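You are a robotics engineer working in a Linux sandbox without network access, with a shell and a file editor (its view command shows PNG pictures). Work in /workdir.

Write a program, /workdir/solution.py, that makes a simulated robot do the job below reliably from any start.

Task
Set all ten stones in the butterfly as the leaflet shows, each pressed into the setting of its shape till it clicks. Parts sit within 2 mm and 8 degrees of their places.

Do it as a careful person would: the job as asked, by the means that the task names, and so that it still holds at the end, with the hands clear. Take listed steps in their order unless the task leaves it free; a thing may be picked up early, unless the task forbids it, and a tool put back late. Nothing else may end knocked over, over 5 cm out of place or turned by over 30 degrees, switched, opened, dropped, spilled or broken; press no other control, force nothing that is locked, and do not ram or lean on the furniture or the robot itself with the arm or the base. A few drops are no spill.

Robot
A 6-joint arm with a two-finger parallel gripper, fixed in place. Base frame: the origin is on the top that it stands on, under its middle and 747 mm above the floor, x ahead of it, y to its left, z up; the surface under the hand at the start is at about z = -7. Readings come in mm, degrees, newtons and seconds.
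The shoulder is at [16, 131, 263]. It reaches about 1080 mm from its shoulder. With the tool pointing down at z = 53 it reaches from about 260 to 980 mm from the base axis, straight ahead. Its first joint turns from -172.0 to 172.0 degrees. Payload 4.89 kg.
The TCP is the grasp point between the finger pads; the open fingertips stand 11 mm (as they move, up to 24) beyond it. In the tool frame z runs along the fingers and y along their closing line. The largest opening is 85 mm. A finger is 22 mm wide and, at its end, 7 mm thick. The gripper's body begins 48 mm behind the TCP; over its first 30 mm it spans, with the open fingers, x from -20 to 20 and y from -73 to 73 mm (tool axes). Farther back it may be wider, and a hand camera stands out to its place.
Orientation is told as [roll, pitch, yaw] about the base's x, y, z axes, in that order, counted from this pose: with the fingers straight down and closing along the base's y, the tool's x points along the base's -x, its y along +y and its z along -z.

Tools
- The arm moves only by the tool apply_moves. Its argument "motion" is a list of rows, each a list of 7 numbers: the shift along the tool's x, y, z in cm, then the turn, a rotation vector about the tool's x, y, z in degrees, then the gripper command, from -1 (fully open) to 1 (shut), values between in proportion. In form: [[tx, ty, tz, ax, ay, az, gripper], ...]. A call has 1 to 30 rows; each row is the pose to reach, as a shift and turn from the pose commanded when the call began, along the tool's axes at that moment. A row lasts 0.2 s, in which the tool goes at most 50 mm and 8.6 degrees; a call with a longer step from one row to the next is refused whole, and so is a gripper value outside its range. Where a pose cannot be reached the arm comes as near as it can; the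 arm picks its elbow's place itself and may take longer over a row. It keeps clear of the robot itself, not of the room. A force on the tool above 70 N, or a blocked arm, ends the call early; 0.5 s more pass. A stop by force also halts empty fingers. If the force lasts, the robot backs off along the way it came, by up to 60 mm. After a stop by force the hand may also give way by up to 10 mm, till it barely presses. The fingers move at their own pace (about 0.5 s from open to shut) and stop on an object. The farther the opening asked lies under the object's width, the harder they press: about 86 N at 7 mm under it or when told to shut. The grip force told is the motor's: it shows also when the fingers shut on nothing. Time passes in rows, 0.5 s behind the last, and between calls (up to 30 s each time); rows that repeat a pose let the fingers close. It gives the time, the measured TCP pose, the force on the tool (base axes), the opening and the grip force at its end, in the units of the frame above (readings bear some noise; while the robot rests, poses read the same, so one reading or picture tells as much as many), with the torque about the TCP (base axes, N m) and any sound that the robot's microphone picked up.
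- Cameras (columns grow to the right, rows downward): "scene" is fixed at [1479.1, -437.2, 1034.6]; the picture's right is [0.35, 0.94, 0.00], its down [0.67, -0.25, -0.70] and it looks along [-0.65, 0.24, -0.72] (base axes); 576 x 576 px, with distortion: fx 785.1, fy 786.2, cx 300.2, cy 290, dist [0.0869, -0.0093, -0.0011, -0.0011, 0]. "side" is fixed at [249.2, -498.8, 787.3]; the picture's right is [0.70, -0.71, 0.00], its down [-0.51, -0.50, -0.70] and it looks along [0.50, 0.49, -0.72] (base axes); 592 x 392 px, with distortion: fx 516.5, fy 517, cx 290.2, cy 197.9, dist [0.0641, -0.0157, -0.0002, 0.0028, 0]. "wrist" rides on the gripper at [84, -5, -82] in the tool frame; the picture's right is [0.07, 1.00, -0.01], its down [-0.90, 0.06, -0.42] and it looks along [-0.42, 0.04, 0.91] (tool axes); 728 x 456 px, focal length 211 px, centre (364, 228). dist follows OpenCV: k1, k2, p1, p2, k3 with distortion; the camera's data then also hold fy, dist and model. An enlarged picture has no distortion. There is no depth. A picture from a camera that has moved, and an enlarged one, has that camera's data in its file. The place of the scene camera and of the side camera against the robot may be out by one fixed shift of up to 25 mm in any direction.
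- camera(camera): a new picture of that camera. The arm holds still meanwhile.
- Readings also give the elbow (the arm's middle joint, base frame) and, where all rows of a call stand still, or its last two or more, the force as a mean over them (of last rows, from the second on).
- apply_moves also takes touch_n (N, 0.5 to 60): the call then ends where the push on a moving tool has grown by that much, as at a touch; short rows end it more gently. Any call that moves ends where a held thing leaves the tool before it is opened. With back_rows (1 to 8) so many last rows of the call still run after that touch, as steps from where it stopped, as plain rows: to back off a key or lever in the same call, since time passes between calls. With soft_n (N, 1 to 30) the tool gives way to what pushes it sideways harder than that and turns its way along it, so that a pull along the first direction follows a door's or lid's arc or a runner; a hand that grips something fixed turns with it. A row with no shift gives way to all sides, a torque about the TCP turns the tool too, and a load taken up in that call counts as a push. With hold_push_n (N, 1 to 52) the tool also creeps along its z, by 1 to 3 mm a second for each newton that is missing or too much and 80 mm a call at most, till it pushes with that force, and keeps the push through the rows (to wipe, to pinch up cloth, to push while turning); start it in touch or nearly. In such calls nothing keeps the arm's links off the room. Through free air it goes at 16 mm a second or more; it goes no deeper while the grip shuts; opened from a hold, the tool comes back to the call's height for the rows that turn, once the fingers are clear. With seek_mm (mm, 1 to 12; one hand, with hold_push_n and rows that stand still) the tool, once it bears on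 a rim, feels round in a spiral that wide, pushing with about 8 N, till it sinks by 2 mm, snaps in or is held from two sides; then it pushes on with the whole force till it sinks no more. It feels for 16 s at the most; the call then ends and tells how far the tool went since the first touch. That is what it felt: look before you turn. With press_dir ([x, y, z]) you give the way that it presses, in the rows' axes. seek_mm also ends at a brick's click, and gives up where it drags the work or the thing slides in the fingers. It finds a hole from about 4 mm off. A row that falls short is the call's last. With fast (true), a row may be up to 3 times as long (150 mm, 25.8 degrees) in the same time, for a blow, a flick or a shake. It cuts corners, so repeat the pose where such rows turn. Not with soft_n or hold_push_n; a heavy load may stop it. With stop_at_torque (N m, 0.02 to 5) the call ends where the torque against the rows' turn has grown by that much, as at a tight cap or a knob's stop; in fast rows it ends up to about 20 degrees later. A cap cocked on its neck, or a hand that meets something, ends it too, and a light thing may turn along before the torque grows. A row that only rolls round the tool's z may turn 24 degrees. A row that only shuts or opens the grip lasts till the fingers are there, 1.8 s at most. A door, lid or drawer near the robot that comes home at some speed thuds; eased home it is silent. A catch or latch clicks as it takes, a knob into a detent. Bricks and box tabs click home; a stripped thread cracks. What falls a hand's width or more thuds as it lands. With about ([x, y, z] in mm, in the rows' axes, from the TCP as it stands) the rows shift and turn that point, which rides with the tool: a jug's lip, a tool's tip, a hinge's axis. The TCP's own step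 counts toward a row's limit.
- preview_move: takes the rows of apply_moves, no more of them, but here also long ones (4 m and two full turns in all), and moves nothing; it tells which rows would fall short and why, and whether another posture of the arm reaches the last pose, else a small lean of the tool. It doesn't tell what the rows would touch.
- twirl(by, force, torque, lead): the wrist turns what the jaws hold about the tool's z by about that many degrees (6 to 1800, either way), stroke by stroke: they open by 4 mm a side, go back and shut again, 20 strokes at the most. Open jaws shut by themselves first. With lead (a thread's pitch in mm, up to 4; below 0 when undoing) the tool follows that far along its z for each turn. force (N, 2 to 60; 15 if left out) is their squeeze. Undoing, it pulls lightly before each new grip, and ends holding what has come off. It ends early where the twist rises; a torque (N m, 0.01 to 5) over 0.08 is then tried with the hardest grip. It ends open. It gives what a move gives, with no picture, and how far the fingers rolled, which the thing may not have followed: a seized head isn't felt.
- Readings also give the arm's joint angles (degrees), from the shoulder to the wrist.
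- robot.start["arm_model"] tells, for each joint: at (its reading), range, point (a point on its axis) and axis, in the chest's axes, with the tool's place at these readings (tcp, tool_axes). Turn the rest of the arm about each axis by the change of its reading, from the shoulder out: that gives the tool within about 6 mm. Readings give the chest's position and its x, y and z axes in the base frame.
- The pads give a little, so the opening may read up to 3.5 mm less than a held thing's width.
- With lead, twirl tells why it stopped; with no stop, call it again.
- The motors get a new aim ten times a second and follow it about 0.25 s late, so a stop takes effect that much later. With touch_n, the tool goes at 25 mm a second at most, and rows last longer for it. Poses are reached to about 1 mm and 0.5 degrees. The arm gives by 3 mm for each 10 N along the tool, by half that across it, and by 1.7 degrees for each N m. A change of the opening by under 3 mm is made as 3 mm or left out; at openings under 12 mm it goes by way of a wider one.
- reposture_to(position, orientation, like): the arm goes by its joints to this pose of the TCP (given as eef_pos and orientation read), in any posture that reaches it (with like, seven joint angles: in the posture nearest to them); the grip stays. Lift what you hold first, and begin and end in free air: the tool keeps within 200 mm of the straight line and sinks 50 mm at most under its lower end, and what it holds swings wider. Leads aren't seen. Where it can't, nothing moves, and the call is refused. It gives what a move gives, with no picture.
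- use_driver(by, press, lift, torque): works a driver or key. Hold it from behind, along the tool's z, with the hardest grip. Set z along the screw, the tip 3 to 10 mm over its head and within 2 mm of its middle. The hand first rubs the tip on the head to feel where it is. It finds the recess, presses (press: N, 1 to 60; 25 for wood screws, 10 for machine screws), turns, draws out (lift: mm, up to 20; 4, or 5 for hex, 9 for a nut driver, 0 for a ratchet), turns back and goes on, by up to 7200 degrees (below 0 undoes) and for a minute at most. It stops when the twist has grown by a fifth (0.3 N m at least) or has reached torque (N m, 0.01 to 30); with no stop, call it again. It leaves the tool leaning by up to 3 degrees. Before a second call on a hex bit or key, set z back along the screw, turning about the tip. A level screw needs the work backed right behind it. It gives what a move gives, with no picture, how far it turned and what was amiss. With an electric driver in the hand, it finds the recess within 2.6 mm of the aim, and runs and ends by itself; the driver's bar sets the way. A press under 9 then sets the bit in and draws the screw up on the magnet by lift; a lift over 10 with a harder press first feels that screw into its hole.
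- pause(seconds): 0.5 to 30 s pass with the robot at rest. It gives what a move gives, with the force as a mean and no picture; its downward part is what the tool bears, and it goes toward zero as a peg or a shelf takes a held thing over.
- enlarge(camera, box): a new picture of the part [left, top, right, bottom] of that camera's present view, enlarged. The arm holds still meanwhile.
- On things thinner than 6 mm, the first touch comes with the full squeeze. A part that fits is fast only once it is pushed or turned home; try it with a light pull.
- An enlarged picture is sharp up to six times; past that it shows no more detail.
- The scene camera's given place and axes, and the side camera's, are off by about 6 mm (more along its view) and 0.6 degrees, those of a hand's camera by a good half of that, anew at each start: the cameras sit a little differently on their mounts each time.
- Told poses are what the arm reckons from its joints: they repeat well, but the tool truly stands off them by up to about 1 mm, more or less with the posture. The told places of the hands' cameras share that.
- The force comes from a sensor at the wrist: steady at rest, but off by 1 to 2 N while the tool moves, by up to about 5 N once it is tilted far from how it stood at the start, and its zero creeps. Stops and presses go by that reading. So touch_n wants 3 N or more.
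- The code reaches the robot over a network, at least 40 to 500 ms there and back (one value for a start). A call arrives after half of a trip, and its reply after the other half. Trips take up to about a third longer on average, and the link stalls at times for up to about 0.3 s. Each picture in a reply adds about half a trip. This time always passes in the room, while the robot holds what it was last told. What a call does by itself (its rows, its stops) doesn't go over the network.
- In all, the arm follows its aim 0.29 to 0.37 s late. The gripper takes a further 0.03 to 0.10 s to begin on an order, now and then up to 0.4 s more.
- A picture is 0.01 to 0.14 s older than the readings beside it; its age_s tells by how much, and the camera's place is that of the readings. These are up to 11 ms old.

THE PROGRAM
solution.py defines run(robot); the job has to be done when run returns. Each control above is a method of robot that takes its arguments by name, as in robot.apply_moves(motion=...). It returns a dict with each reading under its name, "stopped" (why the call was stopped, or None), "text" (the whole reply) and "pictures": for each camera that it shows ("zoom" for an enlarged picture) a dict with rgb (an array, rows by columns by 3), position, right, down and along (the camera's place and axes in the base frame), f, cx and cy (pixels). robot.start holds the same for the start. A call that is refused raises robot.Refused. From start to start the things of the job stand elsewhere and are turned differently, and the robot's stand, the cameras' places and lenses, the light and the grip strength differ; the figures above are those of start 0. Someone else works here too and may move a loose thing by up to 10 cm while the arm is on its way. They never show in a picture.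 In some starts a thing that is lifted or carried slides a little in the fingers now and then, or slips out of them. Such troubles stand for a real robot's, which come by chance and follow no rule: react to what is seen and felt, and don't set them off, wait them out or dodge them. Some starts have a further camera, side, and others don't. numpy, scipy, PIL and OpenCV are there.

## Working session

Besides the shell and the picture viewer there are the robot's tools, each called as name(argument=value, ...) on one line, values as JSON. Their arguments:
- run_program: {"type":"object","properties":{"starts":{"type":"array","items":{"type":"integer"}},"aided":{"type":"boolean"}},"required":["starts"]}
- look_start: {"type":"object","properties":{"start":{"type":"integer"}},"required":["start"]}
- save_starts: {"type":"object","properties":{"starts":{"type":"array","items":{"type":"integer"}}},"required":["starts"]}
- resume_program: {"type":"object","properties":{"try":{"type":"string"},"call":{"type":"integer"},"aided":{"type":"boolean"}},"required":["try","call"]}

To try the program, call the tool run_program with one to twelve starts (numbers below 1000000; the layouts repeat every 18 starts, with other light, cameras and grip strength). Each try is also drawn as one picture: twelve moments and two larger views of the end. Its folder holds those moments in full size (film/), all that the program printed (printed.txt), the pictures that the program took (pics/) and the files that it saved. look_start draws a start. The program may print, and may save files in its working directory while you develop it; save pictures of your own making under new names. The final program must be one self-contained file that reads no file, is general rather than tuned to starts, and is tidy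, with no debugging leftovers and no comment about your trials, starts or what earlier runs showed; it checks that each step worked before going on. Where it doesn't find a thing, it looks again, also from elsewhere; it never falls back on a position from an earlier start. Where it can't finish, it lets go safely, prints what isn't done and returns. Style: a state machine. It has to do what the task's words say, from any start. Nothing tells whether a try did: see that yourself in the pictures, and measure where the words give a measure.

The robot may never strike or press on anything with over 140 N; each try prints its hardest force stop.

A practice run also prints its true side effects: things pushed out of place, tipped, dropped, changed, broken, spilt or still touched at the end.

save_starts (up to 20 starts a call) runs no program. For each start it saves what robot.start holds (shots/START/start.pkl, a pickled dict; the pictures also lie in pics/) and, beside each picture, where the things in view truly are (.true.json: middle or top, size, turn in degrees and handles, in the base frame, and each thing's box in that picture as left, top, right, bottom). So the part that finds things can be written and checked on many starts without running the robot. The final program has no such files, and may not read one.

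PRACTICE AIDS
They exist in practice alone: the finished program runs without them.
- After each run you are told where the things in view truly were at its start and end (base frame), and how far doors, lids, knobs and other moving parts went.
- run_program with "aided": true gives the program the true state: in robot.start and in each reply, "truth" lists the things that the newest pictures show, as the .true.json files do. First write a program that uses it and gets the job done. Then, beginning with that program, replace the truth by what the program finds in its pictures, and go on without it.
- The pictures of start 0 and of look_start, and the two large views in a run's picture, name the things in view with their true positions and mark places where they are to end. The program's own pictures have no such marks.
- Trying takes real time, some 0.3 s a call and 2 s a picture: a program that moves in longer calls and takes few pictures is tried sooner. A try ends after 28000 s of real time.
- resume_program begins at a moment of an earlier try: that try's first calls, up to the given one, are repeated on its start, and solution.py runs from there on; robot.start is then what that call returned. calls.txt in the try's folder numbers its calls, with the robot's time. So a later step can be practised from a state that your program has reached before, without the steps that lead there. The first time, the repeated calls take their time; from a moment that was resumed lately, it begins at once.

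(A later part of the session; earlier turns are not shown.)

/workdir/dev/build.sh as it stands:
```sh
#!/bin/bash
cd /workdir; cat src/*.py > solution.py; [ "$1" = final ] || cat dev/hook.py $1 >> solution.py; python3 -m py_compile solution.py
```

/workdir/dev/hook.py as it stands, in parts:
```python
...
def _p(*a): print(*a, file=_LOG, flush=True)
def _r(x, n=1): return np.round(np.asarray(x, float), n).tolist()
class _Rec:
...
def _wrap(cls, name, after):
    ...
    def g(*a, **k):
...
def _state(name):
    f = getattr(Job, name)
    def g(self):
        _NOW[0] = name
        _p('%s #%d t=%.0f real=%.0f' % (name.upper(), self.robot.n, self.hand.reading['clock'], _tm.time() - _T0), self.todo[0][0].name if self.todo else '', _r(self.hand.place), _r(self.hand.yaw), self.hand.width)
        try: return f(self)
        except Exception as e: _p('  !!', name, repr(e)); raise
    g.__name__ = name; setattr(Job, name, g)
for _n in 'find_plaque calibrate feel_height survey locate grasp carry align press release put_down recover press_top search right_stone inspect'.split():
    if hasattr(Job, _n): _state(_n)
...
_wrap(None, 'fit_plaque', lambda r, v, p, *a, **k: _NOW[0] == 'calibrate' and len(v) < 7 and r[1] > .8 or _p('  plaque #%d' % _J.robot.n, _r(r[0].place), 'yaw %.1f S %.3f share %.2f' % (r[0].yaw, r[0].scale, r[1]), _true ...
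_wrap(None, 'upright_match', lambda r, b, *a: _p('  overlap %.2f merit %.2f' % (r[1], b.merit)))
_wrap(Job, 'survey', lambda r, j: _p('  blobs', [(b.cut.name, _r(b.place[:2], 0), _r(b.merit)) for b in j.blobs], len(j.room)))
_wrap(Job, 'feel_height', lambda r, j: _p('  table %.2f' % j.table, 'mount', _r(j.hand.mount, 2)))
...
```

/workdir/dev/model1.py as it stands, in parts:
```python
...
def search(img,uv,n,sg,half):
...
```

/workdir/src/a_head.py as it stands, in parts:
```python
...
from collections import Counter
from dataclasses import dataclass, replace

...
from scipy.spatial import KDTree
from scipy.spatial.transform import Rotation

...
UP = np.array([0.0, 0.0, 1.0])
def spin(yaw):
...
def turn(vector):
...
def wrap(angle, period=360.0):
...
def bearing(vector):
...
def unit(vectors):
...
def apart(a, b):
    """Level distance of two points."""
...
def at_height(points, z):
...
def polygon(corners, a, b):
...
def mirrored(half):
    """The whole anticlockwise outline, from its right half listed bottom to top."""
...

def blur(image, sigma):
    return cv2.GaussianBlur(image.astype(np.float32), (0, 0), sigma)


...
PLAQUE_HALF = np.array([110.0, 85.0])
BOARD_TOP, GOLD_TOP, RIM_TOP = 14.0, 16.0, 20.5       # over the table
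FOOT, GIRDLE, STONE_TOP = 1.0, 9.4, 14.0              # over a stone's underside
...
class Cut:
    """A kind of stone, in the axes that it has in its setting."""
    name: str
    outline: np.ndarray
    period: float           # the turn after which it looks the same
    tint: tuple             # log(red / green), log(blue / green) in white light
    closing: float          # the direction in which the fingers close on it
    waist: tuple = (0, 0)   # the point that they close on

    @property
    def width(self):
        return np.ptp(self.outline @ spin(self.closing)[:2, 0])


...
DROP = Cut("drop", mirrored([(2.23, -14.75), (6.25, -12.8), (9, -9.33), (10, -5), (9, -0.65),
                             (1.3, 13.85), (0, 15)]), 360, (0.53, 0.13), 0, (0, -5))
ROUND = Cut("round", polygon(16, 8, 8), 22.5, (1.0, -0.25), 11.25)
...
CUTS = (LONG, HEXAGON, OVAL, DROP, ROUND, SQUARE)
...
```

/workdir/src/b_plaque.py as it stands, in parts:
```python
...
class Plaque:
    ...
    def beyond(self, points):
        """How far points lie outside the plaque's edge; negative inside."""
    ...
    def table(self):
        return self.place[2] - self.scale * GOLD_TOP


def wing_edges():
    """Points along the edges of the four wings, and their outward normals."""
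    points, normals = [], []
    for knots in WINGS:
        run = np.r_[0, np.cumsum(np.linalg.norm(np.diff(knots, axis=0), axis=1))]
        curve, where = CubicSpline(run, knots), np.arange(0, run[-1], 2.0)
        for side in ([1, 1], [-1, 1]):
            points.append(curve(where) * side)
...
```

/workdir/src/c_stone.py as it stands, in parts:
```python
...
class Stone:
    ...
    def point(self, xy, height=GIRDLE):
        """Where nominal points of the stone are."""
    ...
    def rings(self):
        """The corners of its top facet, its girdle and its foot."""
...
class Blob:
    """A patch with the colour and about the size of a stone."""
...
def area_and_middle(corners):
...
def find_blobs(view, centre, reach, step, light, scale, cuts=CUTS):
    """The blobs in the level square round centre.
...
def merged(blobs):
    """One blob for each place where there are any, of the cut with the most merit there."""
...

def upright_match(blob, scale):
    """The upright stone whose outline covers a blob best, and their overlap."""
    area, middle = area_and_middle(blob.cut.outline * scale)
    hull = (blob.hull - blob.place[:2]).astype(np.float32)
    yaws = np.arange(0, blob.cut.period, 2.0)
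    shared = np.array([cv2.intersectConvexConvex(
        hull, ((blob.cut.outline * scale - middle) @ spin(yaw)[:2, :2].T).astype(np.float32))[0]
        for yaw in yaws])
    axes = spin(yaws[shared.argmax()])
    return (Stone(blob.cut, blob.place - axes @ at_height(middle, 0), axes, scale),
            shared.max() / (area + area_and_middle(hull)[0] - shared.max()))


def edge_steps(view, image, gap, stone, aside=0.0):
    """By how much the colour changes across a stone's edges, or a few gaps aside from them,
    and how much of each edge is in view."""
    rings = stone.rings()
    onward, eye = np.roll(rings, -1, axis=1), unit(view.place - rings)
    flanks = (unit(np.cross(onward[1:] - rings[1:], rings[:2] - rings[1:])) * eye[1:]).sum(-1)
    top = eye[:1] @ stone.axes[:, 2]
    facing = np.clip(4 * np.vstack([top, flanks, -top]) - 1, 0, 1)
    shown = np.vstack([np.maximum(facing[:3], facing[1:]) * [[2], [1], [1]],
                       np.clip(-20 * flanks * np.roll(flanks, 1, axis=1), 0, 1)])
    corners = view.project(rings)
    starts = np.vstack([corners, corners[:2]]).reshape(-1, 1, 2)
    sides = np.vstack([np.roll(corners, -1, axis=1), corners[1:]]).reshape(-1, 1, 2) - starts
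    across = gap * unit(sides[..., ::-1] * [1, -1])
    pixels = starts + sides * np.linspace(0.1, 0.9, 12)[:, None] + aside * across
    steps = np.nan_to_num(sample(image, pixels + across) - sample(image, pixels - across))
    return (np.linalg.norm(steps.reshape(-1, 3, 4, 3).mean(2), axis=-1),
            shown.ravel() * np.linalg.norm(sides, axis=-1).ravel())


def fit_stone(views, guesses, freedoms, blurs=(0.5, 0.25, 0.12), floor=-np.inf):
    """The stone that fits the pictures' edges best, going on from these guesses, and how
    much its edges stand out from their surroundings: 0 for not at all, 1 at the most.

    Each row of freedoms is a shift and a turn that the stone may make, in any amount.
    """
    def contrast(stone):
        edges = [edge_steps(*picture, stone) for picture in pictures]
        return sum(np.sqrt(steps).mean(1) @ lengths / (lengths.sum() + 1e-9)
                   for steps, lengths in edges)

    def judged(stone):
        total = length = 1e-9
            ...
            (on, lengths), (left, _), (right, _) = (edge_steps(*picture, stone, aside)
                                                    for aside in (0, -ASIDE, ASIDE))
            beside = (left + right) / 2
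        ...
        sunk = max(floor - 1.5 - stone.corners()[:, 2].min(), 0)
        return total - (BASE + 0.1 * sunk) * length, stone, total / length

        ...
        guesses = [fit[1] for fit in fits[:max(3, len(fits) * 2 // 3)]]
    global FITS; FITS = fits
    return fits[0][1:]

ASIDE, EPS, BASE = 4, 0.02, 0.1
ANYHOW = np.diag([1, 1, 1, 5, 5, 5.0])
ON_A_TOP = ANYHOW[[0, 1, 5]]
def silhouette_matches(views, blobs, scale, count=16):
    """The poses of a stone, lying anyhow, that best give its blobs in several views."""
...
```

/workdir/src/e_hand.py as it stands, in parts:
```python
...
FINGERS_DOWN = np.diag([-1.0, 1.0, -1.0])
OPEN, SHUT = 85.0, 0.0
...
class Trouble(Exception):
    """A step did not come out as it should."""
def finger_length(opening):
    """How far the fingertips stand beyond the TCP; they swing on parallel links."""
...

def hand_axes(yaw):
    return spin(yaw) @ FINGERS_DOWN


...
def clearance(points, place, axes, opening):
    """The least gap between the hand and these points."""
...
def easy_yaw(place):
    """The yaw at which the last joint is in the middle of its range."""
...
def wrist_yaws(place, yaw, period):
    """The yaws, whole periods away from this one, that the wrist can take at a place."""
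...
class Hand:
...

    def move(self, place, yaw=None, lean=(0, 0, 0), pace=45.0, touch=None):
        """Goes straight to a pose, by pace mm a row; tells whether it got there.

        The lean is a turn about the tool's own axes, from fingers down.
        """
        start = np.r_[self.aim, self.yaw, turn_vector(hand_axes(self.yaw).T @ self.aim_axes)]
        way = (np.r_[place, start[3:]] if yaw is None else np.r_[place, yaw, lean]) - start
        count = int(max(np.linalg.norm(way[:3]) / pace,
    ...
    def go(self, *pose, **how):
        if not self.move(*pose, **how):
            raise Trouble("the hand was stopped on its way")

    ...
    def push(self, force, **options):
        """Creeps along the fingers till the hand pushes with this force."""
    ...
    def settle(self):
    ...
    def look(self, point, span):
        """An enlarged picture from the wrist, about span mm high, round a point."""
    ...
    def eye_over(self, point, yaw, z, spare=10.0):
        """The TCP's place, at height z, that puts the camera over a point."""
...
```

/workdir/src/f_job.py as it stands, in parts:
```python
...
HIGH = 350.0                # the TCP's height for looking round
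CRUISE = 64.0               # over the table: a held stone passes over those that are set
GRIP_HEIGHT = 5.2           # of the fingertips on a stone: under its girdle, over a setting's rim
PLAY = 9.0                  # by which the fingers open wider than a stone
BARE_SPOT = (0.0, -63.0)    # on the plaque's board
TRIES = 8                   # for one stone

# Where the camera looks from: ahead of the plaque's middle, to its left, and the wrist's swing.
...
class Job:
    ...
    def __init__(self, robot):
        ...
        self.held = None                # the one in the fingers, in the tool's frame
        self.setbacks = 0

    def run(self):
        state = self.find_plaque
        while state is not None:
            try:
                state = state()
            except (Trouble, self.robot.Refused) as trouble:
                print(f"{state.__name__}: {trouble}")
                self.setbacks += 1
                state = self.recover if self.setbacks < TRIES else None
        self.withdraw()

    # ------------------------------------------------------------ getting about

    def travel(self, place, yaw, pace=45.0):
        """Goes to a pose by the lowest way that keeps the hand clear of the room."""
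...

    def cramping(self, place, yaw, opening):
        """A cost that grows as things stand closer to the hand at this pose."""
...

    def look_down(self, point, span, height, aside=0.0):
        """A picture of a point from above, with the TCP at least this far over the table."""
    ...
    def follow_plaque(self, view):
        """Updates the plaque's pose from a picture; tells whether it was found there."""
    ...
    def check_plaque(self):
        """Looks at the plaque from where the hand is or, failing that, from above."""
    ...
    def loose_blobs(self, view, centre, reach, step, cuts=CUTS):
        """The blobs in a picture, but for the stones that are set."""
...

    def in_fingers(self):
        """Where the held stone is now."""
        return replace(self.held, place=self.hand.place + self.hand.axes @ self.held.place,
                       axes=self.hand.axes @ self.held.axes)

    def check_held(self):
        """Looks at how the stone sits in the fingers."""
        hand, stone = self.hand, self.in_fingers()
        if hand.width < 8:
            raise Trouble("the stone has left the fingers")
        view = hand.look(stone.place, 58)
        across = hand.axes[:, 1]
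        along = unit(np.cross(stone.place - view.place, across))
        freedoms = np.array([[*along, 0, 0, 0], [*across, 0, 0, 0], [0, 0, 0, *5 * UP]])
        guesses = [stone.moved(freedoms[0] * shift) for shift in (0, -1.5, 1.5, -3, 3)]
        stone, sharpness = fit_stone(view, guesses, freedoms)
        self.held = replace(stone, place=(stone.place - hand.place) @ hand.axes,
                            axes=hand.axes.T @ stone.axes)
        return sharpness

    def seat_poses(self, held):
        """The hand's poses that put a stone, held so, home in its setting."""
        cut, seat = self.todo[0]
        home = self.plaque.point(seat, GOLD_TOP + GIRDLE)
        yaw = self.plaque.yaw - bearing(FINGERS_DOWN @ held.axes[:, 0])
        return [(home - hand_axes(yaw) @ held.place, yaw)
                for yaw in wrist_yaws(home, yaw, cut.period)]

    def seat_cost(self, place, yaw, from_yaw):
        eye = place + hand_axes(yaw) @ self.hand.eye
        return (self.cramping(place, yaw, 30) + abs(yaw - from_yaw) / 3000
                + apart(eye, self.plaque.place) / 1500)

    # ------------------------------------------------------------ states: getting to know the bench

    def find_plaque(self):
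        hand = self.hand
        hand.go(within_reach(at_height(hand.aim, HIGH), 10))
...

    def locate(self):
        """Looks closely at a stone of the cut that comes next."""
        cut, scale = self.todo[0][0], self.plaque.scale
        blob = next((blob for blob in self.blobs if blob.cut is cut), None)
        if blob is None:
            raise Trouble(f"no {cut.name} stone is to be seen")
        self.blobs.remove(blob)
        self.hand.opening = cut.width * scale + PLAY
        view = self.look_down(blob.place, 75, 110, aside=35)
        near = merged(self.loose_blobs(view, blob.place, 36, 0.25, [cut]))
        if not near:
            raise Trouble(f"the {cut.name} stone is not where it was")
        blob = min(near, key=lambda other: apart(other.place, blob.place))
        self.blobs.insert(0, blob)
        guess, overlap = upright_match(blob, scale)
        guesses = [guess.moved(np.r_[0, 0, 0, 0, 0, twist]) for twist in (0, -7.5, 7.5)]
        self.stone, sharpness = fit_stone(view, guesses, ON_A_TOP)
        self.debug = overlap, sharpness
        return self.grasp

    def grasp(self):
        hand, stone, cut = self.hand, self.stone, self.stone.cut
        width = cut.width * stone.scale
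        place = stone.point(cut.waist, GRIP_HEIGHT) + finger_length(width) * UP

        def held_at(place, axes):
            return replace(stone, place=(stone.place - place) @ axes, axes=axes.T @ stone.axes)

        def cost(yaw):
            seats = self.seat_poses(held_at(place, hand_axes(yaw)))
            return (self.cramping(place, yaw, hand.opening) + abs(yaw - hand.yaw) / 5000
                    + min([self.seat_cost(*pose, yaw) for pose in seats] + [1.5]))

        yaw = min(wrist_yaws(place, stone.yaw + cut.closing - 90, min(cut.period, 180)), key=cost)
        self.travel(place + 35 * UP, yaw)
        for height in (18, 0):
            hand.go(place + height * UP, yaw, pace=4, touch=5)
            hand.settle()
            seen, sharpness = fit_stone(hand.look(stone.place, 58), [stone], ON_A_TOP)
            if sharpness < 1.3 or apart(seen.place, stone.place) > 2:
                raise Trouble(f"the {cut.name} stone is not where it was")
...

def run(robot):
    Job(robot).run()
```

```bash
cd /workdir && python3 - <<'EOF'
import re
def sub(p,a,b,n=1):
    s=open(p).read(); assert a in s,(p,a); open(p,'w').write(s.replace(a,b) if n==0 else s.replace(a,b,n))
c='/workdir/src/c_stone.py'
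sub(c,"    global FITS; FITS = fits\n","")
sub(c,"ASIDE, EPS, BASE = 4, 0.02, 0.1\n","\n")
sub(c,"(0, -ASIDE, ASIDE)","(0, -4, 4)"); sub(c,"+ EPS","+ 0.02"); sub(c,"(BASE + 0.1 * sunk)","0.1 * (1 + sunk)")
sub(c,"in any amount.\n","in any amount.\n    A fit counts the less the deeper it lies under the floor.\n")
a='/workdir/src/a_head.py'
sub(a,"    waist: tuple = (0, 0)   # the point that they close on\n","")
sub(a,"0, (0, -5))","0)")
sub(a,'''def blur(''','''def traced(corners):
    """Points all along a closed polygon."""
    return np.vstack([np.linspace(a, b, int(np.linalg.norm(b - a) / 2) + 2)[1:]
                      for a, b in zip(corners, np.roll(corners, -1, axis=0))])


def blur(''')
b='/workdir/src/b_plaque.py'
sub(b,'''        return self.place[2] - self.scale * GOLD_TOP
''','''        return self.place[2] - self.scale * GOLD_TOP

    def relief(self):
        """Points on its board and on the rims of its settings."""
        board = np.dstack(np.meshgrid(*(np.linspace(-half, half, 50) for half in PLAQUE_HALF)))
        rims = [traced(cut.outline + 2 * unit(cut.outline) + seat)
                for cut, seats in STEPS for seat in seats]
        return np.vstack([self.point(board.reshape(-1, 2), BOARD_TOP),
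                          self.point(np.vstack(rims), RIM_TOP - 2)])
''')
h='/workdir/src/e_hand.py'
sub(h,'''def hand_axes(yaw):
    return spin(yaw) @ FINGERS_DOWN
''','''def hand_axes(yaw, lean=0.0):
    """A lean is a turn about the fingers' closing line; above zero, it raises the camera."""
    return spin(yaw) @ FINGERS_DOWN @ turn([0, lean, 0])
''')
sub(h,'''    def move(self, place, yaw=None, lean=(0, 0, 0), pace=45.0, touch=None):
        """Goes straight to a pose, by pace mm a row; tells whether it got there.

        The lean is a turn about the tool's own axes, from fingers down.
        """
''','''    def move(self, place, yaw=None, lean=0.0, pace=45.0, touch=None):
        """Goes straight to a pose, by pace mm a row; tells whether it got there."""
''')
sub(h,"np.r_[place, yaw, lean])","np.r_[place, yaw, 0, lean, 0])")
sub(h,'''            raise Trouble("the hand was stopped on its way")''','''            raise Trouble(self.reading["stopped"] or "the hand fell short")''')
EOF
cat > src/e_grip.py <<'EOF'
# ---------------------------------------------------------------- ways to take a stone

GRIP_HEIGHT = 5.2           # of the fingertips on a stone: under its girdle, over a setting's rim
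LEANS = (-25.0, 58.0)       # how far the hand can lean with its fingertips on a top


@dataclass(frozen=True, eq=False)
class Grip:
    place: np.ndarray
    yaw: float
    lean: float
    width: float            # of the stone between the fingers
    play: float             # by which they open wider than that
    plain: bool             # the stone can be set with this grip
    cost: float             # grows as the grip holds worse

    @property
    def axes(self):
        return hand_axes(self.yaw, self.lean)


def held_by(stone, place, axes):
    """A stone in the frame of a tool that has this pose."""
    return replace(stone, place=(stone.place - place) @ axes, axes=axes.T @ stone.axes)


def righting_lean(crown):
    """The lean that best rights a stone whose crown points so in the tool's frame, and the
    tilt that is left."""
    leans = np.linspace(*LEANS, 40)
    rise = -np.sin(np.radians(leans)) * -crown[0] - np.cos(np.radians(leans)) * crown[2]
    return leans[rise.argmax()], np.degrees(np.arccos(min(rise.max(), 1)))


def grips(stone):
    """All ways in which the fingers can close on a stone, however it lies."""
    corners, crown = stone.rings().reshape(-1, 3), stone.axes[:, 2]
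    first = (bearing(crown) + 90 if 30 < stone.tilt < 160
             else bearing(stone.axes @ spin(stone.cut.closing)[:, 0]))
    lean = LEANS[0] if stone.tilt > 110 else 0.0
    tips = stone.corners()[:, 2].min() + GRIP_HEIGHT * stone.scale - 0.1 * lean
    for closing in first + np.arange(0, 180, 7.5):
        across, along = spin(closing).T[:2]
        spans = corners @ across
        pads = [softmax(side * spans / 0.15) @ corners for side in (1, -1)]
        width, middle = np.ptp(spans), at_height(np.mean(pads, axis=0), tips)
        skew = abs((pads[0] - pads[1]) @ along) / width
        plain = stone.tilt < 4 and skew < 0.06 and abs(width - stone.cut.width * stone.scale) < 0.6
        for yaw in wrist_yaws(middle, closing - 90, 180):
            axes = hand_axes(yaw, lean)
            cost = 4 * skew + 0.7 * (not plain) + righting_lean(crown @ axes)[1] / 25
            if lean:
                cost += np.ptp(corners @ along) / 5
            for shift, play in product((0, -3.5, 3.5, -7, 7), (9, 4.5)):
                yield Grip(middle + axes @ [shift, 0, -finger_length(width)], yaw, lean, width,
                           play, plain, cost + (shift / 12) ** 2 + (9 - play) / 20)


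EOF
sed -i 's/rise = -np.sin(np.radians(leans)) \* -crown\[0\]/rise = np.sin(np.radians(leans)) * crown[0]/' src/e_grip.py; mv src/e_grip.py src/e_take.py
sed -i 's/^from dataclasses import dataclass, replace/&\nfrom itertools import product/; s/^from scipy.spatial.transform import Rotation/&\nfrom scipy.special import softmax/' src/a_head.py
python3 - <<'EOF'
p='/workdir/src/f_job.py'
s=open(p).read()
def cut(a,b,new):
    global s
    i=s.index(a); j=s.index(b,i); s=s[:i]+new+s[j:]
cut('GRIP_HEIGHT =','BARE_SPOT','')
s=s.replace('''TRIES = 8 ''','''SHARP = 0.2                 # edges that stand out less are not those of the stone
SUNK = 2.8                  # a stone that is less high over its home is inside the rim
TRIES = 8 ''')
s=s.replace('''        self.setbacks = 0

    def run''','''        self.tried = []                 # the grips taken on it so far
        self.setbacks = 0

    def run''')
cut('    def cramping','    def look_down','''    def at_home(self, cut, seat):
        """A stone as it is to sit in a setting."""
        return Stone(cut, self.plaque.point(seat, GOLD_TOP + GIRDLE), spin(self.plaque.yaw),
                     self.plaque.scale)

    def cramping(self, point):
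        """A cost for the hand's poses at a point, which grows as things stand closer to it."""
        tall = self.room[:, 2] > self.table + 25
        low = [self.room[~tall], self.plaque.relief()]
        low += [traced(ring) for step in self.done for ring in self.at_home(*step).rings()[:2]]
        low += [at_height(traced(blob.hull), blob.place[2] + 3) for blob in self.blobs]
        tall, low = (points[np.hypot(*(points - point)[:, :2].T) < radius]
                     for points, radius in ((self.room[tall], 400), (np.vstack(low), 110)))

        def cost(place, axes, opening):
            return (3 * np.exp(-clearance(tall, place, axes, opening) / 8)
                    + 2 * np.exp(-clearance(low, place, axes, opening) / 1.5))
        return cost

''')
cut('    def check_held','    # ------------------------------------------------------------ states: getting to know','''    def check_held(self):
        """Looks at how the stone sits in the fingers; tells how far it has slid in them."""
        hand, stone = self.hand, self.in_fingers()
        view = hand.look(stone.place, 58)
        across = hand.axes[:, 1]
        along = unit(np.cross(stone.place - view.place, across))
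        freedoms = np.array([[*along, 0, 0, 0], [*across, 0, 0, 0], ON_A_TOP[2]])
        guesses = [stone.moved(freedoms[0] * shift) for shift in (0, -1.5, 1.5, -3, 3)]
        guesses += [replace(stone, place=hand.place + spin(twist) @ (stone.place - hand.place),
                            axes=spin(twist) @ stone.axes)
                    for twist in (-24, -12, 12, 24) if abs(twist) < stone.cut.period / 10]
        seen, sharpness = fit_stone([view], guesses, freedoms)
        if sharpness < SHARP:
            return np.inf
        self.held = held_by(seen, hand.place, hand.axes)
        return abs((seen.place - stone.place) @ along)

    def seat_poses(self, held):
        """The hand's poses that put a stone, held so, home in its setting."""
        home = self.at_home(*self.todo[0])
        yaw = home.yaw - bearing(FINGERS_DOWN @ held.axes[:, 0])
        return [(home.place - hand_axes(yaw) @ held.place, yaw)
                for yaw in wrist_yaws(home.place, yaw, home.cut.period)]

    def seat_cost(self, cramping, place, yaw, from_yaw):
        """At a setting, the hand wants room, and its camera the plaque in view."""
        eye = place + hand_axes(yaw) @ self.hand.eye
        opening = self.todo[0][0].width * self.plaque.scale + RELEASE
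        return (cramping(place, hand_axes(yaw), opening) + abs(yaw - from_yaw) / 3000
                + apart(eye, self.plaque.place) / 1500)

''')
s=s.replace('''        """Where the held stone is now."""
''','''        """Where the held stone is now."""
        if self.hand.width < EMPTY:
            raise Trouble("the stone has left the fingers")
''')
s=s.replace('''BARE_SPOT = ''','''EMPTY = 6.0                 # fingers that shut closer hold no stone
RELEASE = 6.0               # by which they open to let go
BARE_SPOT = ''',1)
cut('    def locate','def run(robot)','''    def locate(self):
        """Looks closely at a stone of the cut that comes next, one on the plaque first."""
        hand, plaque, cut = self.hand, self.plaque, self.todo[0][0]
        blob = min((blob for blob in self.blobs if blob.cut is cut), default=None,
                   key=lambda blob: plaque.beyond(blob.place) > 0)
        if blob is None:
            raise Trouble(f"no {cut.name} stone is to be seen")
        self.blobs.remove(blob)
        hand.opening = SHUT
        view = self.look_down(blob.place, 75, 110, aside=35)
        blob = self.same_blob(view, blob)
        if blob is None:
            raise Trouble(f"the {cut.name} stone is not where it was")
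        guess = upright_match(blob, plaque.scale)
        guesses = [guess.moved(ON_A_TOP[2] * twist) for twist in (0, -1.5, 1.5)]
        self.stone, sharpness = fit_stone([view], guesses, ON_A_TOP)
        if sharpness > 2 * SHARP and plaque.beyond(blob.place) > 5:
            return self.grasp
        return partial(self.study, view, blob)

    def study(self, view, blob):
        """Finds out from more views how a stone lies that may be tipped or raised."""
        hand, plaque, sightings = self.hand, self.plaque, [(view, blob)]
        for offset in ((45, 45), (45, -45), (-60, 0)):
            spot = blob.place + spin(hand.yaw) @ at_height(offset, 0)
            place = hand.eye_over(spot, hand.yaw, hand.aim[2])
            while clearance(self.room, place, hand.axes, 35) < 25 and place[2] < HIGH:
                place = hand.eye_over(spot, hand.yaw, place[2] + 40)
            self.travel(place, min(wrist_yaws(place, hand.yaw, 10), key=lambda yaw: abs(yaw - hand.yaw)))
            hand.settle()
            view = hand.look(blob.place, 85)
            sightings.append((view, self.same_blob(view, blob)))
        outlined = [sighting for sighting in sightings if sighting[1] is not None]
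        guesses = [self.stone]
        if len(outlined) > 1:
            guesses += silhouette_matches(*zip(*outlined), plaque.scale)
        floor = self.table + BOARD_TOP * plaque.scale * (plaque.beyond(blob.place) < -12)
        stone, sharpness = fit_stone([view for view, _ in sightings], guesses, ANYHOW, floor=floor)
        if sharpness < SHARP * (1 - self.setbacks / TRIES):
            raise Trouble(f"it is not clear how the {stone.cut.name} stone lies")
        self.stone = stone if stone.tilt > 3.5 else replace(stone, axes=spin(stone.yaw))
        for step in self.todo:
            home = self.at_home(*step)
            if (home.cut is stone.cut and apart(home.place, stone.place) < 2 and stone.tilt < 8
                    and stone.place[2] - home.place[2] < SUNK):
                self.todo.sort(key=lambda other: other is not step)
                return self.press_top
        return self.grasp

    def choose_grip(self):
        """The grip that holds best, has room here and at the setting, and has not failed."""
        hand, stone = self.hand, self.stone
        here, there = self.cramping(stone.place), self.cramping(self.at_home(*self.todo[0]).place)
        best = (np.inf, None)
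        for grip in sorted(grips(stone), key=lambda grip: grip.cost):
            if grip.cost > best[0]:
                break
            cost = (grip.cost + here(grip.place, grip.axes, grip.width + grip.play)
                    + abs(grip.yaw - hand.yaw) / 5000
                    + sum(0.7 for other in self.tried
                          if apart(other.place, grip.place) < 5 and abs(other.yaw - grip.yaw) < 12))
            if grip.plain:
                cost += min([1.0] + [self.seat_cost(there, *pose, grip.yaw) for pose in
                                     self.seat_poses(held_by(stone, grip.place, grip.axes))])
            if cost < best[0]:
                best = (cost, grip)
        return best[1]

    def grasp(self):
        hand, stone, grip = self.hand, self.stone, self.choose_grip()
        self.tried.append(grip)
        place, hand.opening = grip.place, grip.width + grip.play
        self.travel(place + 35 * UP, grip.yaw)
        for height in (18, 0):
            hand.move(place + height * UP, grip.yaw, grip.lean, pace=4, touch=5)
            hand.settle()
            if np.linalg.norm(hand.place - place - height * UP) > 2.5:
                raise Trouble("the fingers do not get down to the stone")
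            seen, sharpness = fit_stone([hand.look(stone.place, 58)], [stone], ON_A_TOP)
            if sharpness < SHARP * (1 - self.setbacks / TRIES) or apart(seen.place, stone.place) > 3:
                raise Trouble(f"the {stone.cut.name} stone is not where it was")
            place = grip.place + seen.place - stone.place
        if abs(hand.place[2] - place[2]) > 0.5:
            hand.go(place + UP)
            hand.move(place, touch=5)
        hand.grip(SHUT)
        self.held = held_by(seen, hand.place, hand.axes)
        if hand.width < EMPTY:
            raise Trouble("the fingers missed the stone")
        if grip.plain and abs(hand.width - grip.width) < 1.5 and self.check_held() < 3:
            return self.carry
        return self.put_down

    def carry(self):
        """Takes the stone to above its setting."""
        hand, before = self.hand, self.plaque
        poses = self.seat_poses(self.held)
        if not poses:
            return self.put_down
        there = self.cramping(poses[0][0])
        place, yaw = min(poses, key=lambda pose: self.seat_cost(there, *pose, hand.yaw))
        self.travel(at_height(place, self.table + CRUISE), yaw, pace=20)
        self.check_plaque()
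        moved = apart(before.place, self.plaque.place) + abs(wrap(before.yaw - self.plaque.yaw))
        return self.carry if moved > 4 or apart(hand.place, place) > 4 else self.align

    def align(self):
        """Brings the stone just over the rim of its setting."""
        hand = self.hand
        hover = (RIM_TOP - GOLD_TOP + 2.5) * UP
        for _ in range(4):
            if self.check_held() > 1:
                return self.put_down
            place, yaw = min(self.seat_poses(self.held), key=lambda pose: abs(pose[1] - hand.yaw),
                             default=(hand.place, np.inf))
            if apart(place, hand.place) > 10 or abs(yaw - hand.yaw) > 15:
                return self.carry
            if (apart(place, hand.place) < 0.55 and hand.place[2] < place[2] + 10
                    and abs(yaw - hand.yaw) < 1.5 + 100 / self.held.cut.period):
                break
            hand.go(place + hover + UP * (hand.aim[2] < place[2] + hover[2] + 0.5), yaw,
                    pace=4, touch=5)
            self.check_plaque()
        return self.press

    def press(self):
        """Lowers the stone into its setting, presses as hard as the grip allows, and lets go."""
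        hand, clicks, home = self.hand, self.hand.clicks, self.at_home(*self.todo[0])

        def is_inside():
            return self.in_fingers().place[2] - home.place[2] < SUNK

        hand.push(5)
        if hand.clicks == clicks and not is_inside():
            hand.push(20, seek_mm=3)
        for force in (13, 22):
            if hand.clicks == clicks and is_inside():
                hand.push(force)
        hand.push(1)
        if hand.clicks == clicks and not is_inside():
            raise Trouble("the stone stays on the rim")
        self.let_go()
        return self.tick_off if hand.clicks > clicks else self.press_top

    def press_top(self):
        """Presses with shut fingers on a stone that sits in its setting, till it clicks."""
        hand, clicks, home = self.hand, self.hand.clicks, self.at_home(*self.todo[0])
        top = home.rings()[0].mean(0) + finger_length(SHUT) * UP
        there = self.cramping(top)
        yaw = min(wrist_yaws(top, hand.yaw, 30),
                  key=lambda yaw: there(top, hand_axes(yaw), SHUT) + abs(yaw - hand.yaw) / 300)
        self.travel(at_height(top, self.table + CRUISE), yaw)
        hand.grip(SHUT)
        self.check_plaque()
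        if apart(self.at_home(*self.todo[0]).place, home.place) > 2 or apart(hand.place, top) > 2:
            return self.press_top
        hand.move(top + 4 * UP, pace=3, touch=5)
        hand.push(5)
        if not -2 < hand.place[2] - top[2] < SUNK + 0.7:
            raise Trouble("the stone is not in its setting")
        for force in (22, 32, 42, 52):
            if hand.clicks == clicks:
                hand.push(force)
        hand.push(1)
        if hand.clicks == clicks:
            hand.move(hand.aim - 24 * UP, pace=0.9, touch=59)
            hand.push(1)
        if hand.clicks == clicks and hand.place[2] - top[2] > 0.6 + 0.2 * self.setbacks:
            raise Trouble("the stone did not click home")
        self.lift()
        return self.tick_off

    def tick_off(self):
        self.done.append(self.todo.pop(0))
        self.setbacks, self.tried = 0, []
        return self.locate if self.todo else self.inspect

    def inspect(self):
        """Checks from above that each setting holds its stone."""
        unseen = self.done
        for height, aside in ((130, 40), (200, 110), (300, 0)):
            view = self.look_down(self.plaque.place, 300, height, aside)
            self.follow_plaque(view)
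            middle = self.plaque.point((0, 0), GOLD_TOP + GIRDLE)
            blobs = find_blobs(view, middle, 125, 0.5, self.light, self.plaque.scale)
            unseen = [(cut, seat) for cut, seat in unseen
                      if not any(blob.cut is cut and apart(blob.place, self.plaque.point(seat)) < 6
                                 for blob in blobs)]
            if not unseen:
                return None
        self.todo, self.done = unseen, [step for step in self.done if step not in unseen]
        raise Trouble("a setting looks empty")

    # ------------------------------------------------------------ states: when things go wrong

    def put_down(self):
        """Stands the held stone on a bare spot of the board, turning it towards upright."""
        hand, held = self.hand, self.held
        lean = righting_lean(held.axes[:, 2])[0]
        lean *= abs(lean) > 10
        spot = self.plaque.point(BARE_SPOT, BOARD_TOP)
        tips = [(x, 0, finger_length(hand.width)) for x in (-11, 11)]
        depth = -(np.vstack([held.corners(), tips]) @ hand_axes(0, lean)[2]).min()
        there, wanted = self.cramping(spot), easy_yaw(spot) - 80 if lean > 25 else hand.yaw

        def place_at(yaw):
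            return at_height(spot - hand_axes(yaw, lean) @ held.place, spot[2] + depth)

        yaw = min(wrist_yaws(spot, wanted, 15), key=lambda yaw: abs(yaw - wanted) / 100 + there(
            place_at(yaw) + 4 * UP, hand_axes(yaw, lean), hand.width + RELEASE))
        place = place_at(yaw)
        self.travel(at_height(place, self.table + CRUISE), yaw, pace=20)
        self.check_plaque()
        if apart(self.plaque.point(BARE_SPOT), spot) > 4 or apart(hand.place, place) > 4:
            return self.put_down
        hand.go(hand.aim, yaw, lean)
        hand.move(place + 4 * UP, pace=4, touch=4) and hand.move(place - 6 * UP, pace=1, touch=4)
        stone = self.in_fingers()
        self.let_go()
        self.blobs.insert(0, Blob(stone.cut, stone.place, stone.rings()[1, :, :2], 1.0))
        self.setbacks += 0.5
        return self.locate

    def recover(self):
        """Gets the hand clear, and goes on from what it finds."""
        if self.table is None:
            return self.find_plaque
        self.lift()
        self.check_plaque()
        if self.held is not None and self.hand.width > EMPTY:
            return self.put_down
        self.held = None
        return self.survey

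    def withdraw(self):
        """Sets down what is still held, takes the hand clear, and tells what is left undone."""
        hand = self.hand
        if self.held is not None and hand.width > EMPTY:
            hand.move(at_height(hand.aim, self.table), pace=4, touch=4)
            hand.grip(hand.width + RELEASE)
        hand.move(at_height(hand.aim, max(hand.aim[2], 200)))
        for cut, seat in self.todo:
            print(f"Not done: the {cut.name} stone at {seat} on the plaque.")


''')
s=s.replace('''    def at_home(''','''    def lift(self):
        """Goes straight up, clear of the plaque, and sets the fingers straight down."""
        hand = self.hand
        place = at_height(hand.aim, max(hand.aim[2], self.table + CRUISE))
        hand.move(place, pace=15)
        if hand.axes[2, 2] > -0.999:
            hand.go(place, hand.yaw)

    def let_go(self):
        self.hand.grip(self.hand.width + RELEASE)
        self.held = None
        self.lift()

    def at_home(''')
s=s.replace('''    def in_fingers(''','''    def same_blob(self, view, blob):
        """A blob as a close picture shows it, if it does."""
        return min(merged(self.loose_blobs(view, blob.place, 36, 0.25, [blob.cut])), default=None,
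                   key=lambda other: apart(other.place, blob.place))

    def in_fingers(''')
cut('    def run(self)','    # ------------------------------------------------------------ getting about','''    def run(self):
        state = self.find_plaque
        for _ in range(MOST_STATES):
            try:
                state = state()
            except (Trouble, self.robot.Refused) as trouble:
                print(f"Setback: {trouble}")
                self.setbacks += 1
                state = self.recover
            if state is None or self.setbacks >= TRIES:
                break
        self.withdraw()

''')
s=s.replace('''TRIES = 8                   # for one stone
''','''TRIES = 10                  # for one stone
MOST_STATES = 400
''')
open(p,'w').write(s)
p='/workdir/src/c_stone.py'
s=open(p).read()
cut('def upright_match','    hull =','''def upright_match(blob, scale):
    """The upright stone whose outline covers a blob best."""
    middle = area_and_middle(blob.cut.outline * scale)[1]
''')
cut('    return (Stone(blob.cut','\n\ndef edge_steps','''    return Stone(blob.cut, blob.place - axes @ at_height(middle, 0), axes, scale)
''')
open(p,'w').write(s)
p='/workdir/dev/hook.py'
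s=open(p).read()
s=s.replace("def g(self):","def g(self, *a):").replace("return f(self)","return f(self, *a)").replace("search right_stone","study")
cut("_wrap(None, 'upright_match'","_wrap(Job, 'survey'","_wrap(Job, 'choose_grip', lambda r, j: _p('  choose', _r(r.place), 'yaw %.0f lean %.0f width %.1f play %.1f plain %d cost %.2f' % (r.yaw, r.lean, r.width, r.play, r.plain, r.cost)))\n")
open(p,'w').write(s)
EOF
cat > dev/rep.py <<'EOF'
import sys,glob,re,collections
for f in sorted(glob.glob('/workdir/runs/%s_start*/dev.txt'%sys.argv[1])):
    L=open(f).read().splitlines(); C=collections.Counter(l.split()[0] for l in L if l[0]!=' ')
    print(f.split('/')[3],L[-1],{k.lower():v for k,v in C.items() if k in('SURVEY','STUDY','PUT_DOWN','PRESS_TOP','PRESS','CALIBRATE')},'snap@',' '.join((re.search(r"_n': (\d+)",l) or [0,'?'])[1] for l in L if 'snap' in l),'seeks',sum('seek' in l for l in L),'minclear',min([int(m) for l in L for m in re.findall(r'clear (-?\d+)',l)]+[99]))
    n=''
    for l in L:
        n=(re.search(r'#\d+',l) or [n])[0]
        if '!!' in l: print('   ',n,l[:110])
EOF
cat > /tmp/t.py <<'EOF'
exec(open('/workdir/dev/lib.py').read())
for cut in CUTS:
    st=Stone(cut,np.array([600,0,9.4]),spin(0),1.0); t0=time.time(); G=[g for g in grips(st)]
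    print(cut.name,len(G),round(time.time()-t0,2),[(round(g.yaw),round(g.width,1),round(g.cost,2),int(g.plain)) for g in sorted(G[::10],key=lambda g:g.cost) if g.cost<1.2 and -1<g.yaw<179],G[0].place.round(1))
EOF
python3 /tmp/t.py | sed 's/np.float64//g'; dev/build.sh
```

```text
long 450 0.0 [(90, (15.1), (0.02), 1), (0, (40.0), (0.72), 0), (8, (39.8), (1.19), 0)] [600.   -0.   29.5]
hexagon 450 0.0 [(0, (15.6), (0.02), 1), (60, (15.6), (0.02), 1), (120, (15.6), (0.02), 1), (90, (18.0), (0.72), 0), (150, (18.0), (0.72), 0), (30, (18.0), (0.72), 0)] [600.    0.   29.5]
oval 450 0.0 [(0, (22.0), (0.02), 1), (90, (32.0), (0.72), 0)] [600.    0.   29.2]
drop 450 0.0 [(90, (20.0), (0.02), 1), (67, (20.0), (0.24), 1), (112, (20.0), (0.24), 1), (0, (29.8), (0.72), 0), (8, (29.8), (0.96), 0), (105, (19.6), (1.01), 0), (75, (19.6), (1.01), 0), (97, (19.8), (1.15), 0), (83, (19.8), (1.15), 0)] [600.   -5.   29.3]
round 460 0.0 [(56, (15.7), (0.02), 1), (124, (15.7), (0.02), 1), (11, (15.7), (0.02), 1), (34, (15.7), (0.02), 1), (146, (15.7), (0.02), 1), (101, (15.7), (0.02), 1), (79, (15.7), (0.02), 1), (19, (16.0), (0.19), 1), (49, (16.0), (0.19), 1), (64, (16.0), (0.19), 1), (131, (16.0), (0.19), 1), (94, (16.0), (0.19), 1), (86, (16.0), (0.19), 1), (154, (16.0), (0.19), 1), (116, (16.0), (0.19), 1), (26, (16.0), (0.19), 1), (109, (16.0), (0.19), 1), (4, (16.0), (0.19), 1), (71, (16.0), (0.19), 1), (139, (16.0), (0.19), 1), (41, (16.0), (0.19), 1)] [600.    0.   29.5]
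square 450 0.0 [(135, (14.6), (0.02), 1), (45, (14.6), (0.02), 1), (0, (20.6), (0.72), 0), (90, (20.6), (0.72), 0)] [600.    0.   29.5]
```

```bash
cd /workdir && cat > dev/ed.py <<'EOF'
import glob
def _f(k): return glob.glob('/workdir/src/*%s.py'%k)[0] if '/' not in k else '/workdir/'+k
def sub(k,a,b):
    s=open(_f(k)).read(); assert s.count(a)>=1,(k,a); open(_f(k),'w').write(s.replace(a,b,1))
def cut(k,a,b,new):
    s=open(_f(k)).read(); i=s.index(a); j=s.index(b,i); open(_f(k),'w').write(s[:i]+new+s[j:])
EOF
python3 - <<'EOF'
exec(open('/workdir/dev/ed.py').read())
cut('head','    closing: float','CUTS = ','''
    @property
    def sides(self):
        """The directions in which its sides face."""
        return bearing((np.roll(self.outline, -1, axis=0) - self.outline).T) - 90

    @cached_property
    def width(self):
        return min(np.ptp(self.outline @ spin(side)[:2, 0]) for side in self.sides)


LONG = Cut("long", mirrored([(0.6, -20), (4.7, -13.3), (6.9, -6.7), (7.55, 0), (6.9, 6.7),
                             (4.7, 13.3), (0.6, 20)]), 180, (0.42, 0.57))
HEXAGON = Cut("hexagon", polygon(6, 9, 9), 60, (-0.47, -0.65))
OVAL = Cut("oval", polygon(16, 16, 11), 180, (-0.85, -0.1))
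DROP = Cut("drop", mirrored([(2.23, -14.75), (6.25, -12.8), (9, -9.33), (10, -5), (9, -0.65),
                             (1.3, 13.85), (0, 15)]), 360, (0.53, 0.13))
ROUND = Cut("round", polygon(16, 8, 8), 22.5, (1.0, -0.25))
SQUARE = Cut("square", polygon(4, 10.3, 10.3), 90, (-0.33, 0.43))
''')
sub('head','from itertools','from functools import cached_property, partial\nfrom itertools')
cut('take','    first = (','    lean =','''    sweep = np.arange(0, 180, 7.5)
    closings = (bearing(crown) + sweep if 30 < stone.tilt < 160
                else stone.yaw + np.unique(np.r_[sweep, stone.cut.sides % 180].round()))
''')
sub('take','first + np.arange(0, 180, 7.5)','closings')
cut('take','        plain = stone','        for yaw','''        excess = min(width - stone.cut.width * stone.scale, 1)
        plain = stone.tilt < 4 and skew < 0.06 and excess < 1
''')
sub('take','''            cost = 4 * skew + 0.7 * (not plain) + righting_lean(crown @ axes)[1] / 25
''','''            cost = (4 * skew + 0.2 * excess + 0.6 * (not plain)
                    + righting_lean(crown @ axes)[1] / 25)
''')
EOF
python3 /tmp/t.py | sed 's/np.float64//g' | cut -c1-200; dev/build.sh
```

```text
long 570 0.01 [(90, (15.1), (0.04), 1), (0, (40.0), (0.82), 0)] [600.   -0.   29.5]
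hexagon 450 0.0 [(0, (15.6), (0.02), 1), (60, (15.6), (0.02), 1), (120, (15.6), (0.02), 1), (90, (18.0), (0.82), 0), (150, (18.0), (0.82), 0), (30, (18.0), (0.82), 0)] [600.    0.   29.4]
oval 570 0.01 [(0, (22.0), (0.06), 1), (90, (32.0), (0.82), 0)] [600.    0.   28.5]
drop 610 0.01 [(77, (19.5), (0.02), 1), (103, (19.5), (0.02), 1), (90, (20.0), (0.12), 1), (0, (29.8), (0.82), 0), (105, (19.6), (0.94), 0), (75, (19.6), (0.94), 0), (112, (19.9), (0.96), 0), (68, (19
round 600 0.01 [(101, (15.7), (0.04), 1), (79, (15.7), (0.04), 1), (124, (15.7), (0.04), 1), (11, (15.7), (0.04), 1), (56, (15.7), (0.04), 1), (34, (15.7), (0.04), 1), (146, (15.7), (0.04), 1), (0, (1
square 450 0.0 [(135, (14.6), (0.02), 1), (45, (14.6), (0.02), 1), (90, (20.6), (0.82), 0), (0, (20.6), (0.82), 0)] [600.    0.   29.3]
```

run_program(starts=[5,6,9,11], aided=true)

```text
start 5: the program ran to its end; ended at 726 s after 496 calls; force stops 0; side effects: none; picture: runs/022_start5/film.png
truly, at the start (base frame, mm): butterfly plaque middle [689.0, -28.0, 9.0], turned 167.0 degrees; long stone middle [608.0, -208.0, 5.0], turned -163.0 degrees; hexagon stone middle [474.0, -76.0, 5.0], turned 8.0 degrees; oval stone middle [845.0, -239.0, 5.0], turned 143.0 degrees; oval stone middle [576.0, 80.0, 5.0], turned 88.0 degrees; drop stone middle [513.0, -88.0, 5.0], turned -24.0 degrees; drop stone middle [718.0, -219.0, 5.0], turned 28.0 degrees; round stone middle [537.0, -121.0, 5.0], turned -100.0 degrees; round stone middle [451.0, 113.0, 5.0], turned -75.0 degrees; square stone middle [478.0, -141.0, 5.0], turned -52.0 degrees; square stone middle [954.0, 148.0, 5.0], turned 132.0 degrees; toadstool figure middle [404.0, 72.0, 31.0], turned 17.0 degrees; candle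 cup middle [367.0, -4.0, 20.0], turned 17.0 degrees; clover figure middle [349.0, 55.0, 31.0], turned 17.0 degrees; candle cup middle [311.0, -21.0, 20.0], turned 17.0 degrees; heart figure middle [293.0, 38.0, 30.0], turned 17.0 degrees
truly, at the end (base frame, mm): butterfly plaque middle [689.0, -28.0, 9.0], turned 167.0 degrees; long stone middle [691.0, -20.0, 21.0], turned 167.0 degrees; hexagon stone middle [682.0, -58.0, 21.0], turned -14.0 degrees; oval stone middle [645.0, -37.0, 21.0], turned 167.0 degrees; oval stone middle [724.0, -55.0, 21.0], turned 167.0 degrees; drop stone middle [663.0, 7.0, 21.0], turned 167.0 degrees; drop stone middle [728.0, -9.0, 21.0], turned 167.0 degrees; round stone middle [749.0, -89.0, 21.0], turned -102.0 degrees; round stone middle [608.0, -56.0, 21.0], turned -81.0 degrees; square stone middle [764.0, 8.0, 21.0], turned 77.0 degrees; square stone middle [639.0, 37.0, 21.0], turned 167.0 degrees; leaflet middle [660.0, 259.0, 127.0], turned 4.0 degrees; toadstool figure middle [404.0, 72.0, 31.0], turned 17.0 degrees; lab beaker middle [940.0, -80.0, 46.0], turned 47.0 degrees; fish figure middle [386.0, 131.0, 28.0], turned 17.0 degrees; candle cup middle [367.0, -4.0, 20.0], turned 17.0 degrees
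truly, parts that move: light switch rocker turns from -7 (shut) to 7 (open) degrees: 7 at the start, 7 to 7 on the way, 7 at the end

start 6: the program ran to its end; ended at 962 s after 685 calls; force stops 0; side effects: none; picture: runs/022_start6/film.png
truly, at the start (base frame, mm): butterfly plaque middle [670.0, 75.0, 8.0], turned 14.0 degrees; long stone middle [457.0, 206.0, 4.0], turned -54.0 degrees; hexagon stone middle [563.0, -62.0, 4.0], turned -99.0 degrees; oval stone middle [452.0, 137.0, 4.0], turned 11.0 degrees; oval stone middle [429.0, -11.0, 4.0], turned 72.0 degrees; drop stone middle [845.0, -84.0, 4.0], turned -12.0 degrees; drop stone middle [857.0, -6.0, 4.0], turned -161.0 degrees; round stone middle [864.0, 145.0, 4.0], turned -52.0 degrees; round stone middle [878.0, 50.0, 4.0], turned 130.0 degrees; square stone middle [944.0, -2.0, 4.0], turned 23.0 degrees; square stone middle [401.0, -97.0, 4.0], turned -124.0 degrees; toadstool figure middle [364.0, 105.0, 31.0], turned 7.0 degrees; fish figure middle [355.0, 172.0, 28.0], turned 7.0 degrees; clover figure middle [301.0, 97.0, 32.0], turned 7.0 degrees; leaflet middle [639.0, 384.0, 136.0], turned -1.0 degrees; candle cup middle [310.0, 31.0, 19.0], turned 7.0 degrees
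truly, at the end (base frame, mm): butterfly plaque middle [671.0, 75.0, 8.0], turned 14.0 degrees; long stone middle [673.0, 66.0, 22.0], turned 13.0 degrees; hexagon stone middle [663.0, 108.0, 22.0], turned -106.0 degrees; oval stone middle [623.0, 84.0, 22.0], turned 14.0 degrees; oval stone middle [709.0, 105.0, 22.0], turned -166.0 degrees; drop stone middle [642.0, 37.0, 22.0], turned 13.0 degrees; drop stone middle [714.0, 54.0, 22.0], turned 13.0 degrees; round stone middle [582.0, 105.0, 22.0], turned -55.0 degrees; round stone middle [735.0, 143.0, 22.0], turned 127.0 degrees; square stone middle [753.0, 37.0, 22.0], turned 104.0 degrees; square stone middle [616.0, 3.0, 22.0], turned -166.0 degrees; leaflet middle [639.0, 384.0, 136.0], turned -1.0 degrees; toadstool figure middle [364.0, 105.0, 31.0], turned 7.0 degrees; fish figure middle [355.0, 172.0, 28.0], turned 7.0 degrees; candle cup middle [310.0, 31.0, 19.0], turned 7.0 degrees; clover figure middle [301.0, 97.0, 32.0], turned 7.0 degrees
Setback: stopped in row 7: the held thing left the tool; the commanded pose is now the measured one

start 9: the program ran to its end; ended at 822 s after 620 calls; force stops 0; side effects: none; picture: runs/022_start9/film.png
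truly, at the start (base frame, mm): butterfly plaque middle [632.0, 137.0, 11.0], turned 10.0 degrees; long stone middle [887.0, 69.0, 7.0], turned 65.0 degrees; hexagon stone middle [816.0, -39.0, 7.0], turned -81.0 degrees; oval stone middle [699.0, -57.0, 7.0], turned -172.0 degrees; oval stone middle [905.0, 251.0, 7.0], turned -125.0 degrees; drop stone middle [456.0, -80.0, 7.0], turned 127.0 degrees; drop stone middle [637.0, -27.0, 7.0], turned 40.0 degrees; round stone middle [383.0, -112.0, 7.0], turned 157.0 degrees; round stone middle [789.0, -7.0, 7.0], turned -99.0 degrees; square stone middle [494.0, 89.0, 7.0], turned 18.0 degrees; square stone middle [380.0, 56.0, 7.0], turned 61.0 degrees; resin bottle middle [391.0, 187.0, 50.0], turned -16.0 degrees; leaflet middle [693.0, 404.0, 127.0], turned 8.0 degrees; candle middle [261.0, 290.0, 47.0], turned 2.0 degrees; fish figure middle [290.0, 228.0, 32.0], turned 2.0 degrees; toadstool figure middle [293.0, 161.0, 35.0], turned 2.0 degrees
truly, at the end (base frame, mm): butterfly plaque middle [633.0, 137.0, 11.0], turned 10.0 degrees; long stone middle [634.0, 128.0, 25.0], turned 10.0 degrees; hexagon stone middle [627.0, 171.0, 25.0], turned 10.0 degrees; oval stone middle [586.0, 149.0, 25.0], turned -170.0 degrees; oval stone middle [673.0, 164.0, 25.0], turned -171.0 degrees; drop stone middle [674.0, 114.0, 25.0], turned 10.0 degrees; drop stone middle [602.0, 101.0, 25.0], turned 10.0 degrees; round stone middle [702.0, 199.0, 25.0], turned 145.0 degrees; round stone middle [548.0, 173.0, 25.0], turned -104.0 degrees; square stone middle [574.0, 70.0, 25.0], turned 100.0 degrees; square stone middle [711.0, 94.0, 25.0], turned 10.0 degrees; leaflet middle [693.0, 404.0, 127.0], turned 8.0 degrees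; resin bottle middle [391.0, 187.0, 50.0], turned -16.0 degrees
truly, parts that move: light switch rocker turns from -7 (shut) to 7 (open) degrees: 7 at the start, 7 to 7 on the way, 7 at the end
Setback: stopped in row 5: the held thing left the tool; the commanded pose is now the measured one

start 11: the program ran to its end; ended at 797 s after 587 calls; force stops 0; side effects: none; picture: runs/022_start11/film.png
truly, at the start (base frame, mm): butterfly plaque middle [714.0, -6.0, 7.0], turned -3.0 degrees; long stone middle [898.0, -29.0, 4.0], turned -94.0 degrees; hexagon stone middle [748.0, -139.0, 4.0], turned -83.0 degrees; oval stone middle [548.0, -99.0, 4.0], turned -114.0 degrees; oval stone middle [816.0, -149.0, 4.0], turned 8.0 degrees; drop stone middle [693.0, -175.0, 4.0], turned -48.0 degrees; drop stone middle [781.0, 115.0, 4.0], turned 176.0 degrees; round stone middle [913.0, -168.0, 4.0], turned -82.0 degrees; round stone middle [895.0, 24.0, 4.0], turned -78.0 degrees; square stone middle [663.0, -135.0, 4.0], turned -4.0 degrees; square stone middle [496.0, -136.0, 4.0], turned 16.0 degrees; resin bottle middle [382.0, -82.0, 47.0], turned 152.0 degrees; candle cup middle [279.0, 21.0, 20.0], turned -14.0 degrees; lab beaker middle [447.0, 31.0, 44.0], turned -5.0 degrees; candle cup middle [218.0, 36.0, 20.0], turned -14.0 degrees; toadstool figure middle [356.0, 70.0, 32.0], turned -14.0 degrees
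truly, at the end (base frame, mm): butterfly plaque middle [734.0, -9.0, 7.0], turned -3.0 degrees; long stone middle [733.0, -17.0, 19.0], turned 177.0 degrees; hexagon stone middle [735.0, 21.0, 19.0], turned -63.0 degrees; oval stone middle [773.0, 7.0, 19.0], turned 177.0 degrees; oval stone middle [696.0, 11.0, 19.0], turned -3.0 degrees; drop stone middle [764.0, -37.0, 19.0], turned -3.0 degrees; drop stone middle [700.0, -34.0, 19.0], turned -3.0 degrees; round stone middle [805.0, 32.0, 19.0], turned -90.0 degrees; round stone middle [667.0, 39.0, 19.0], turned -70.0 degrees; square stone middle [670.0, -55.0, 19.0], turned -3.0 degrees; square stone middle [792.0, -61.0, 19.0], turned 87.0 degrees; leaflet middle [711.0, 271.0, 123.0], turned 4.0 degrees; lab beaker middle [447.0, 31.0, 44.0], turned -5.0 degrees; resin bottle middle [382.0, -82.0, 47.0], turned 152.0 degrees; toadstool figure middle [356.0, 70.0, 32.0], turned -14.0 degrees
Setback: the drop stone is not where it was
```

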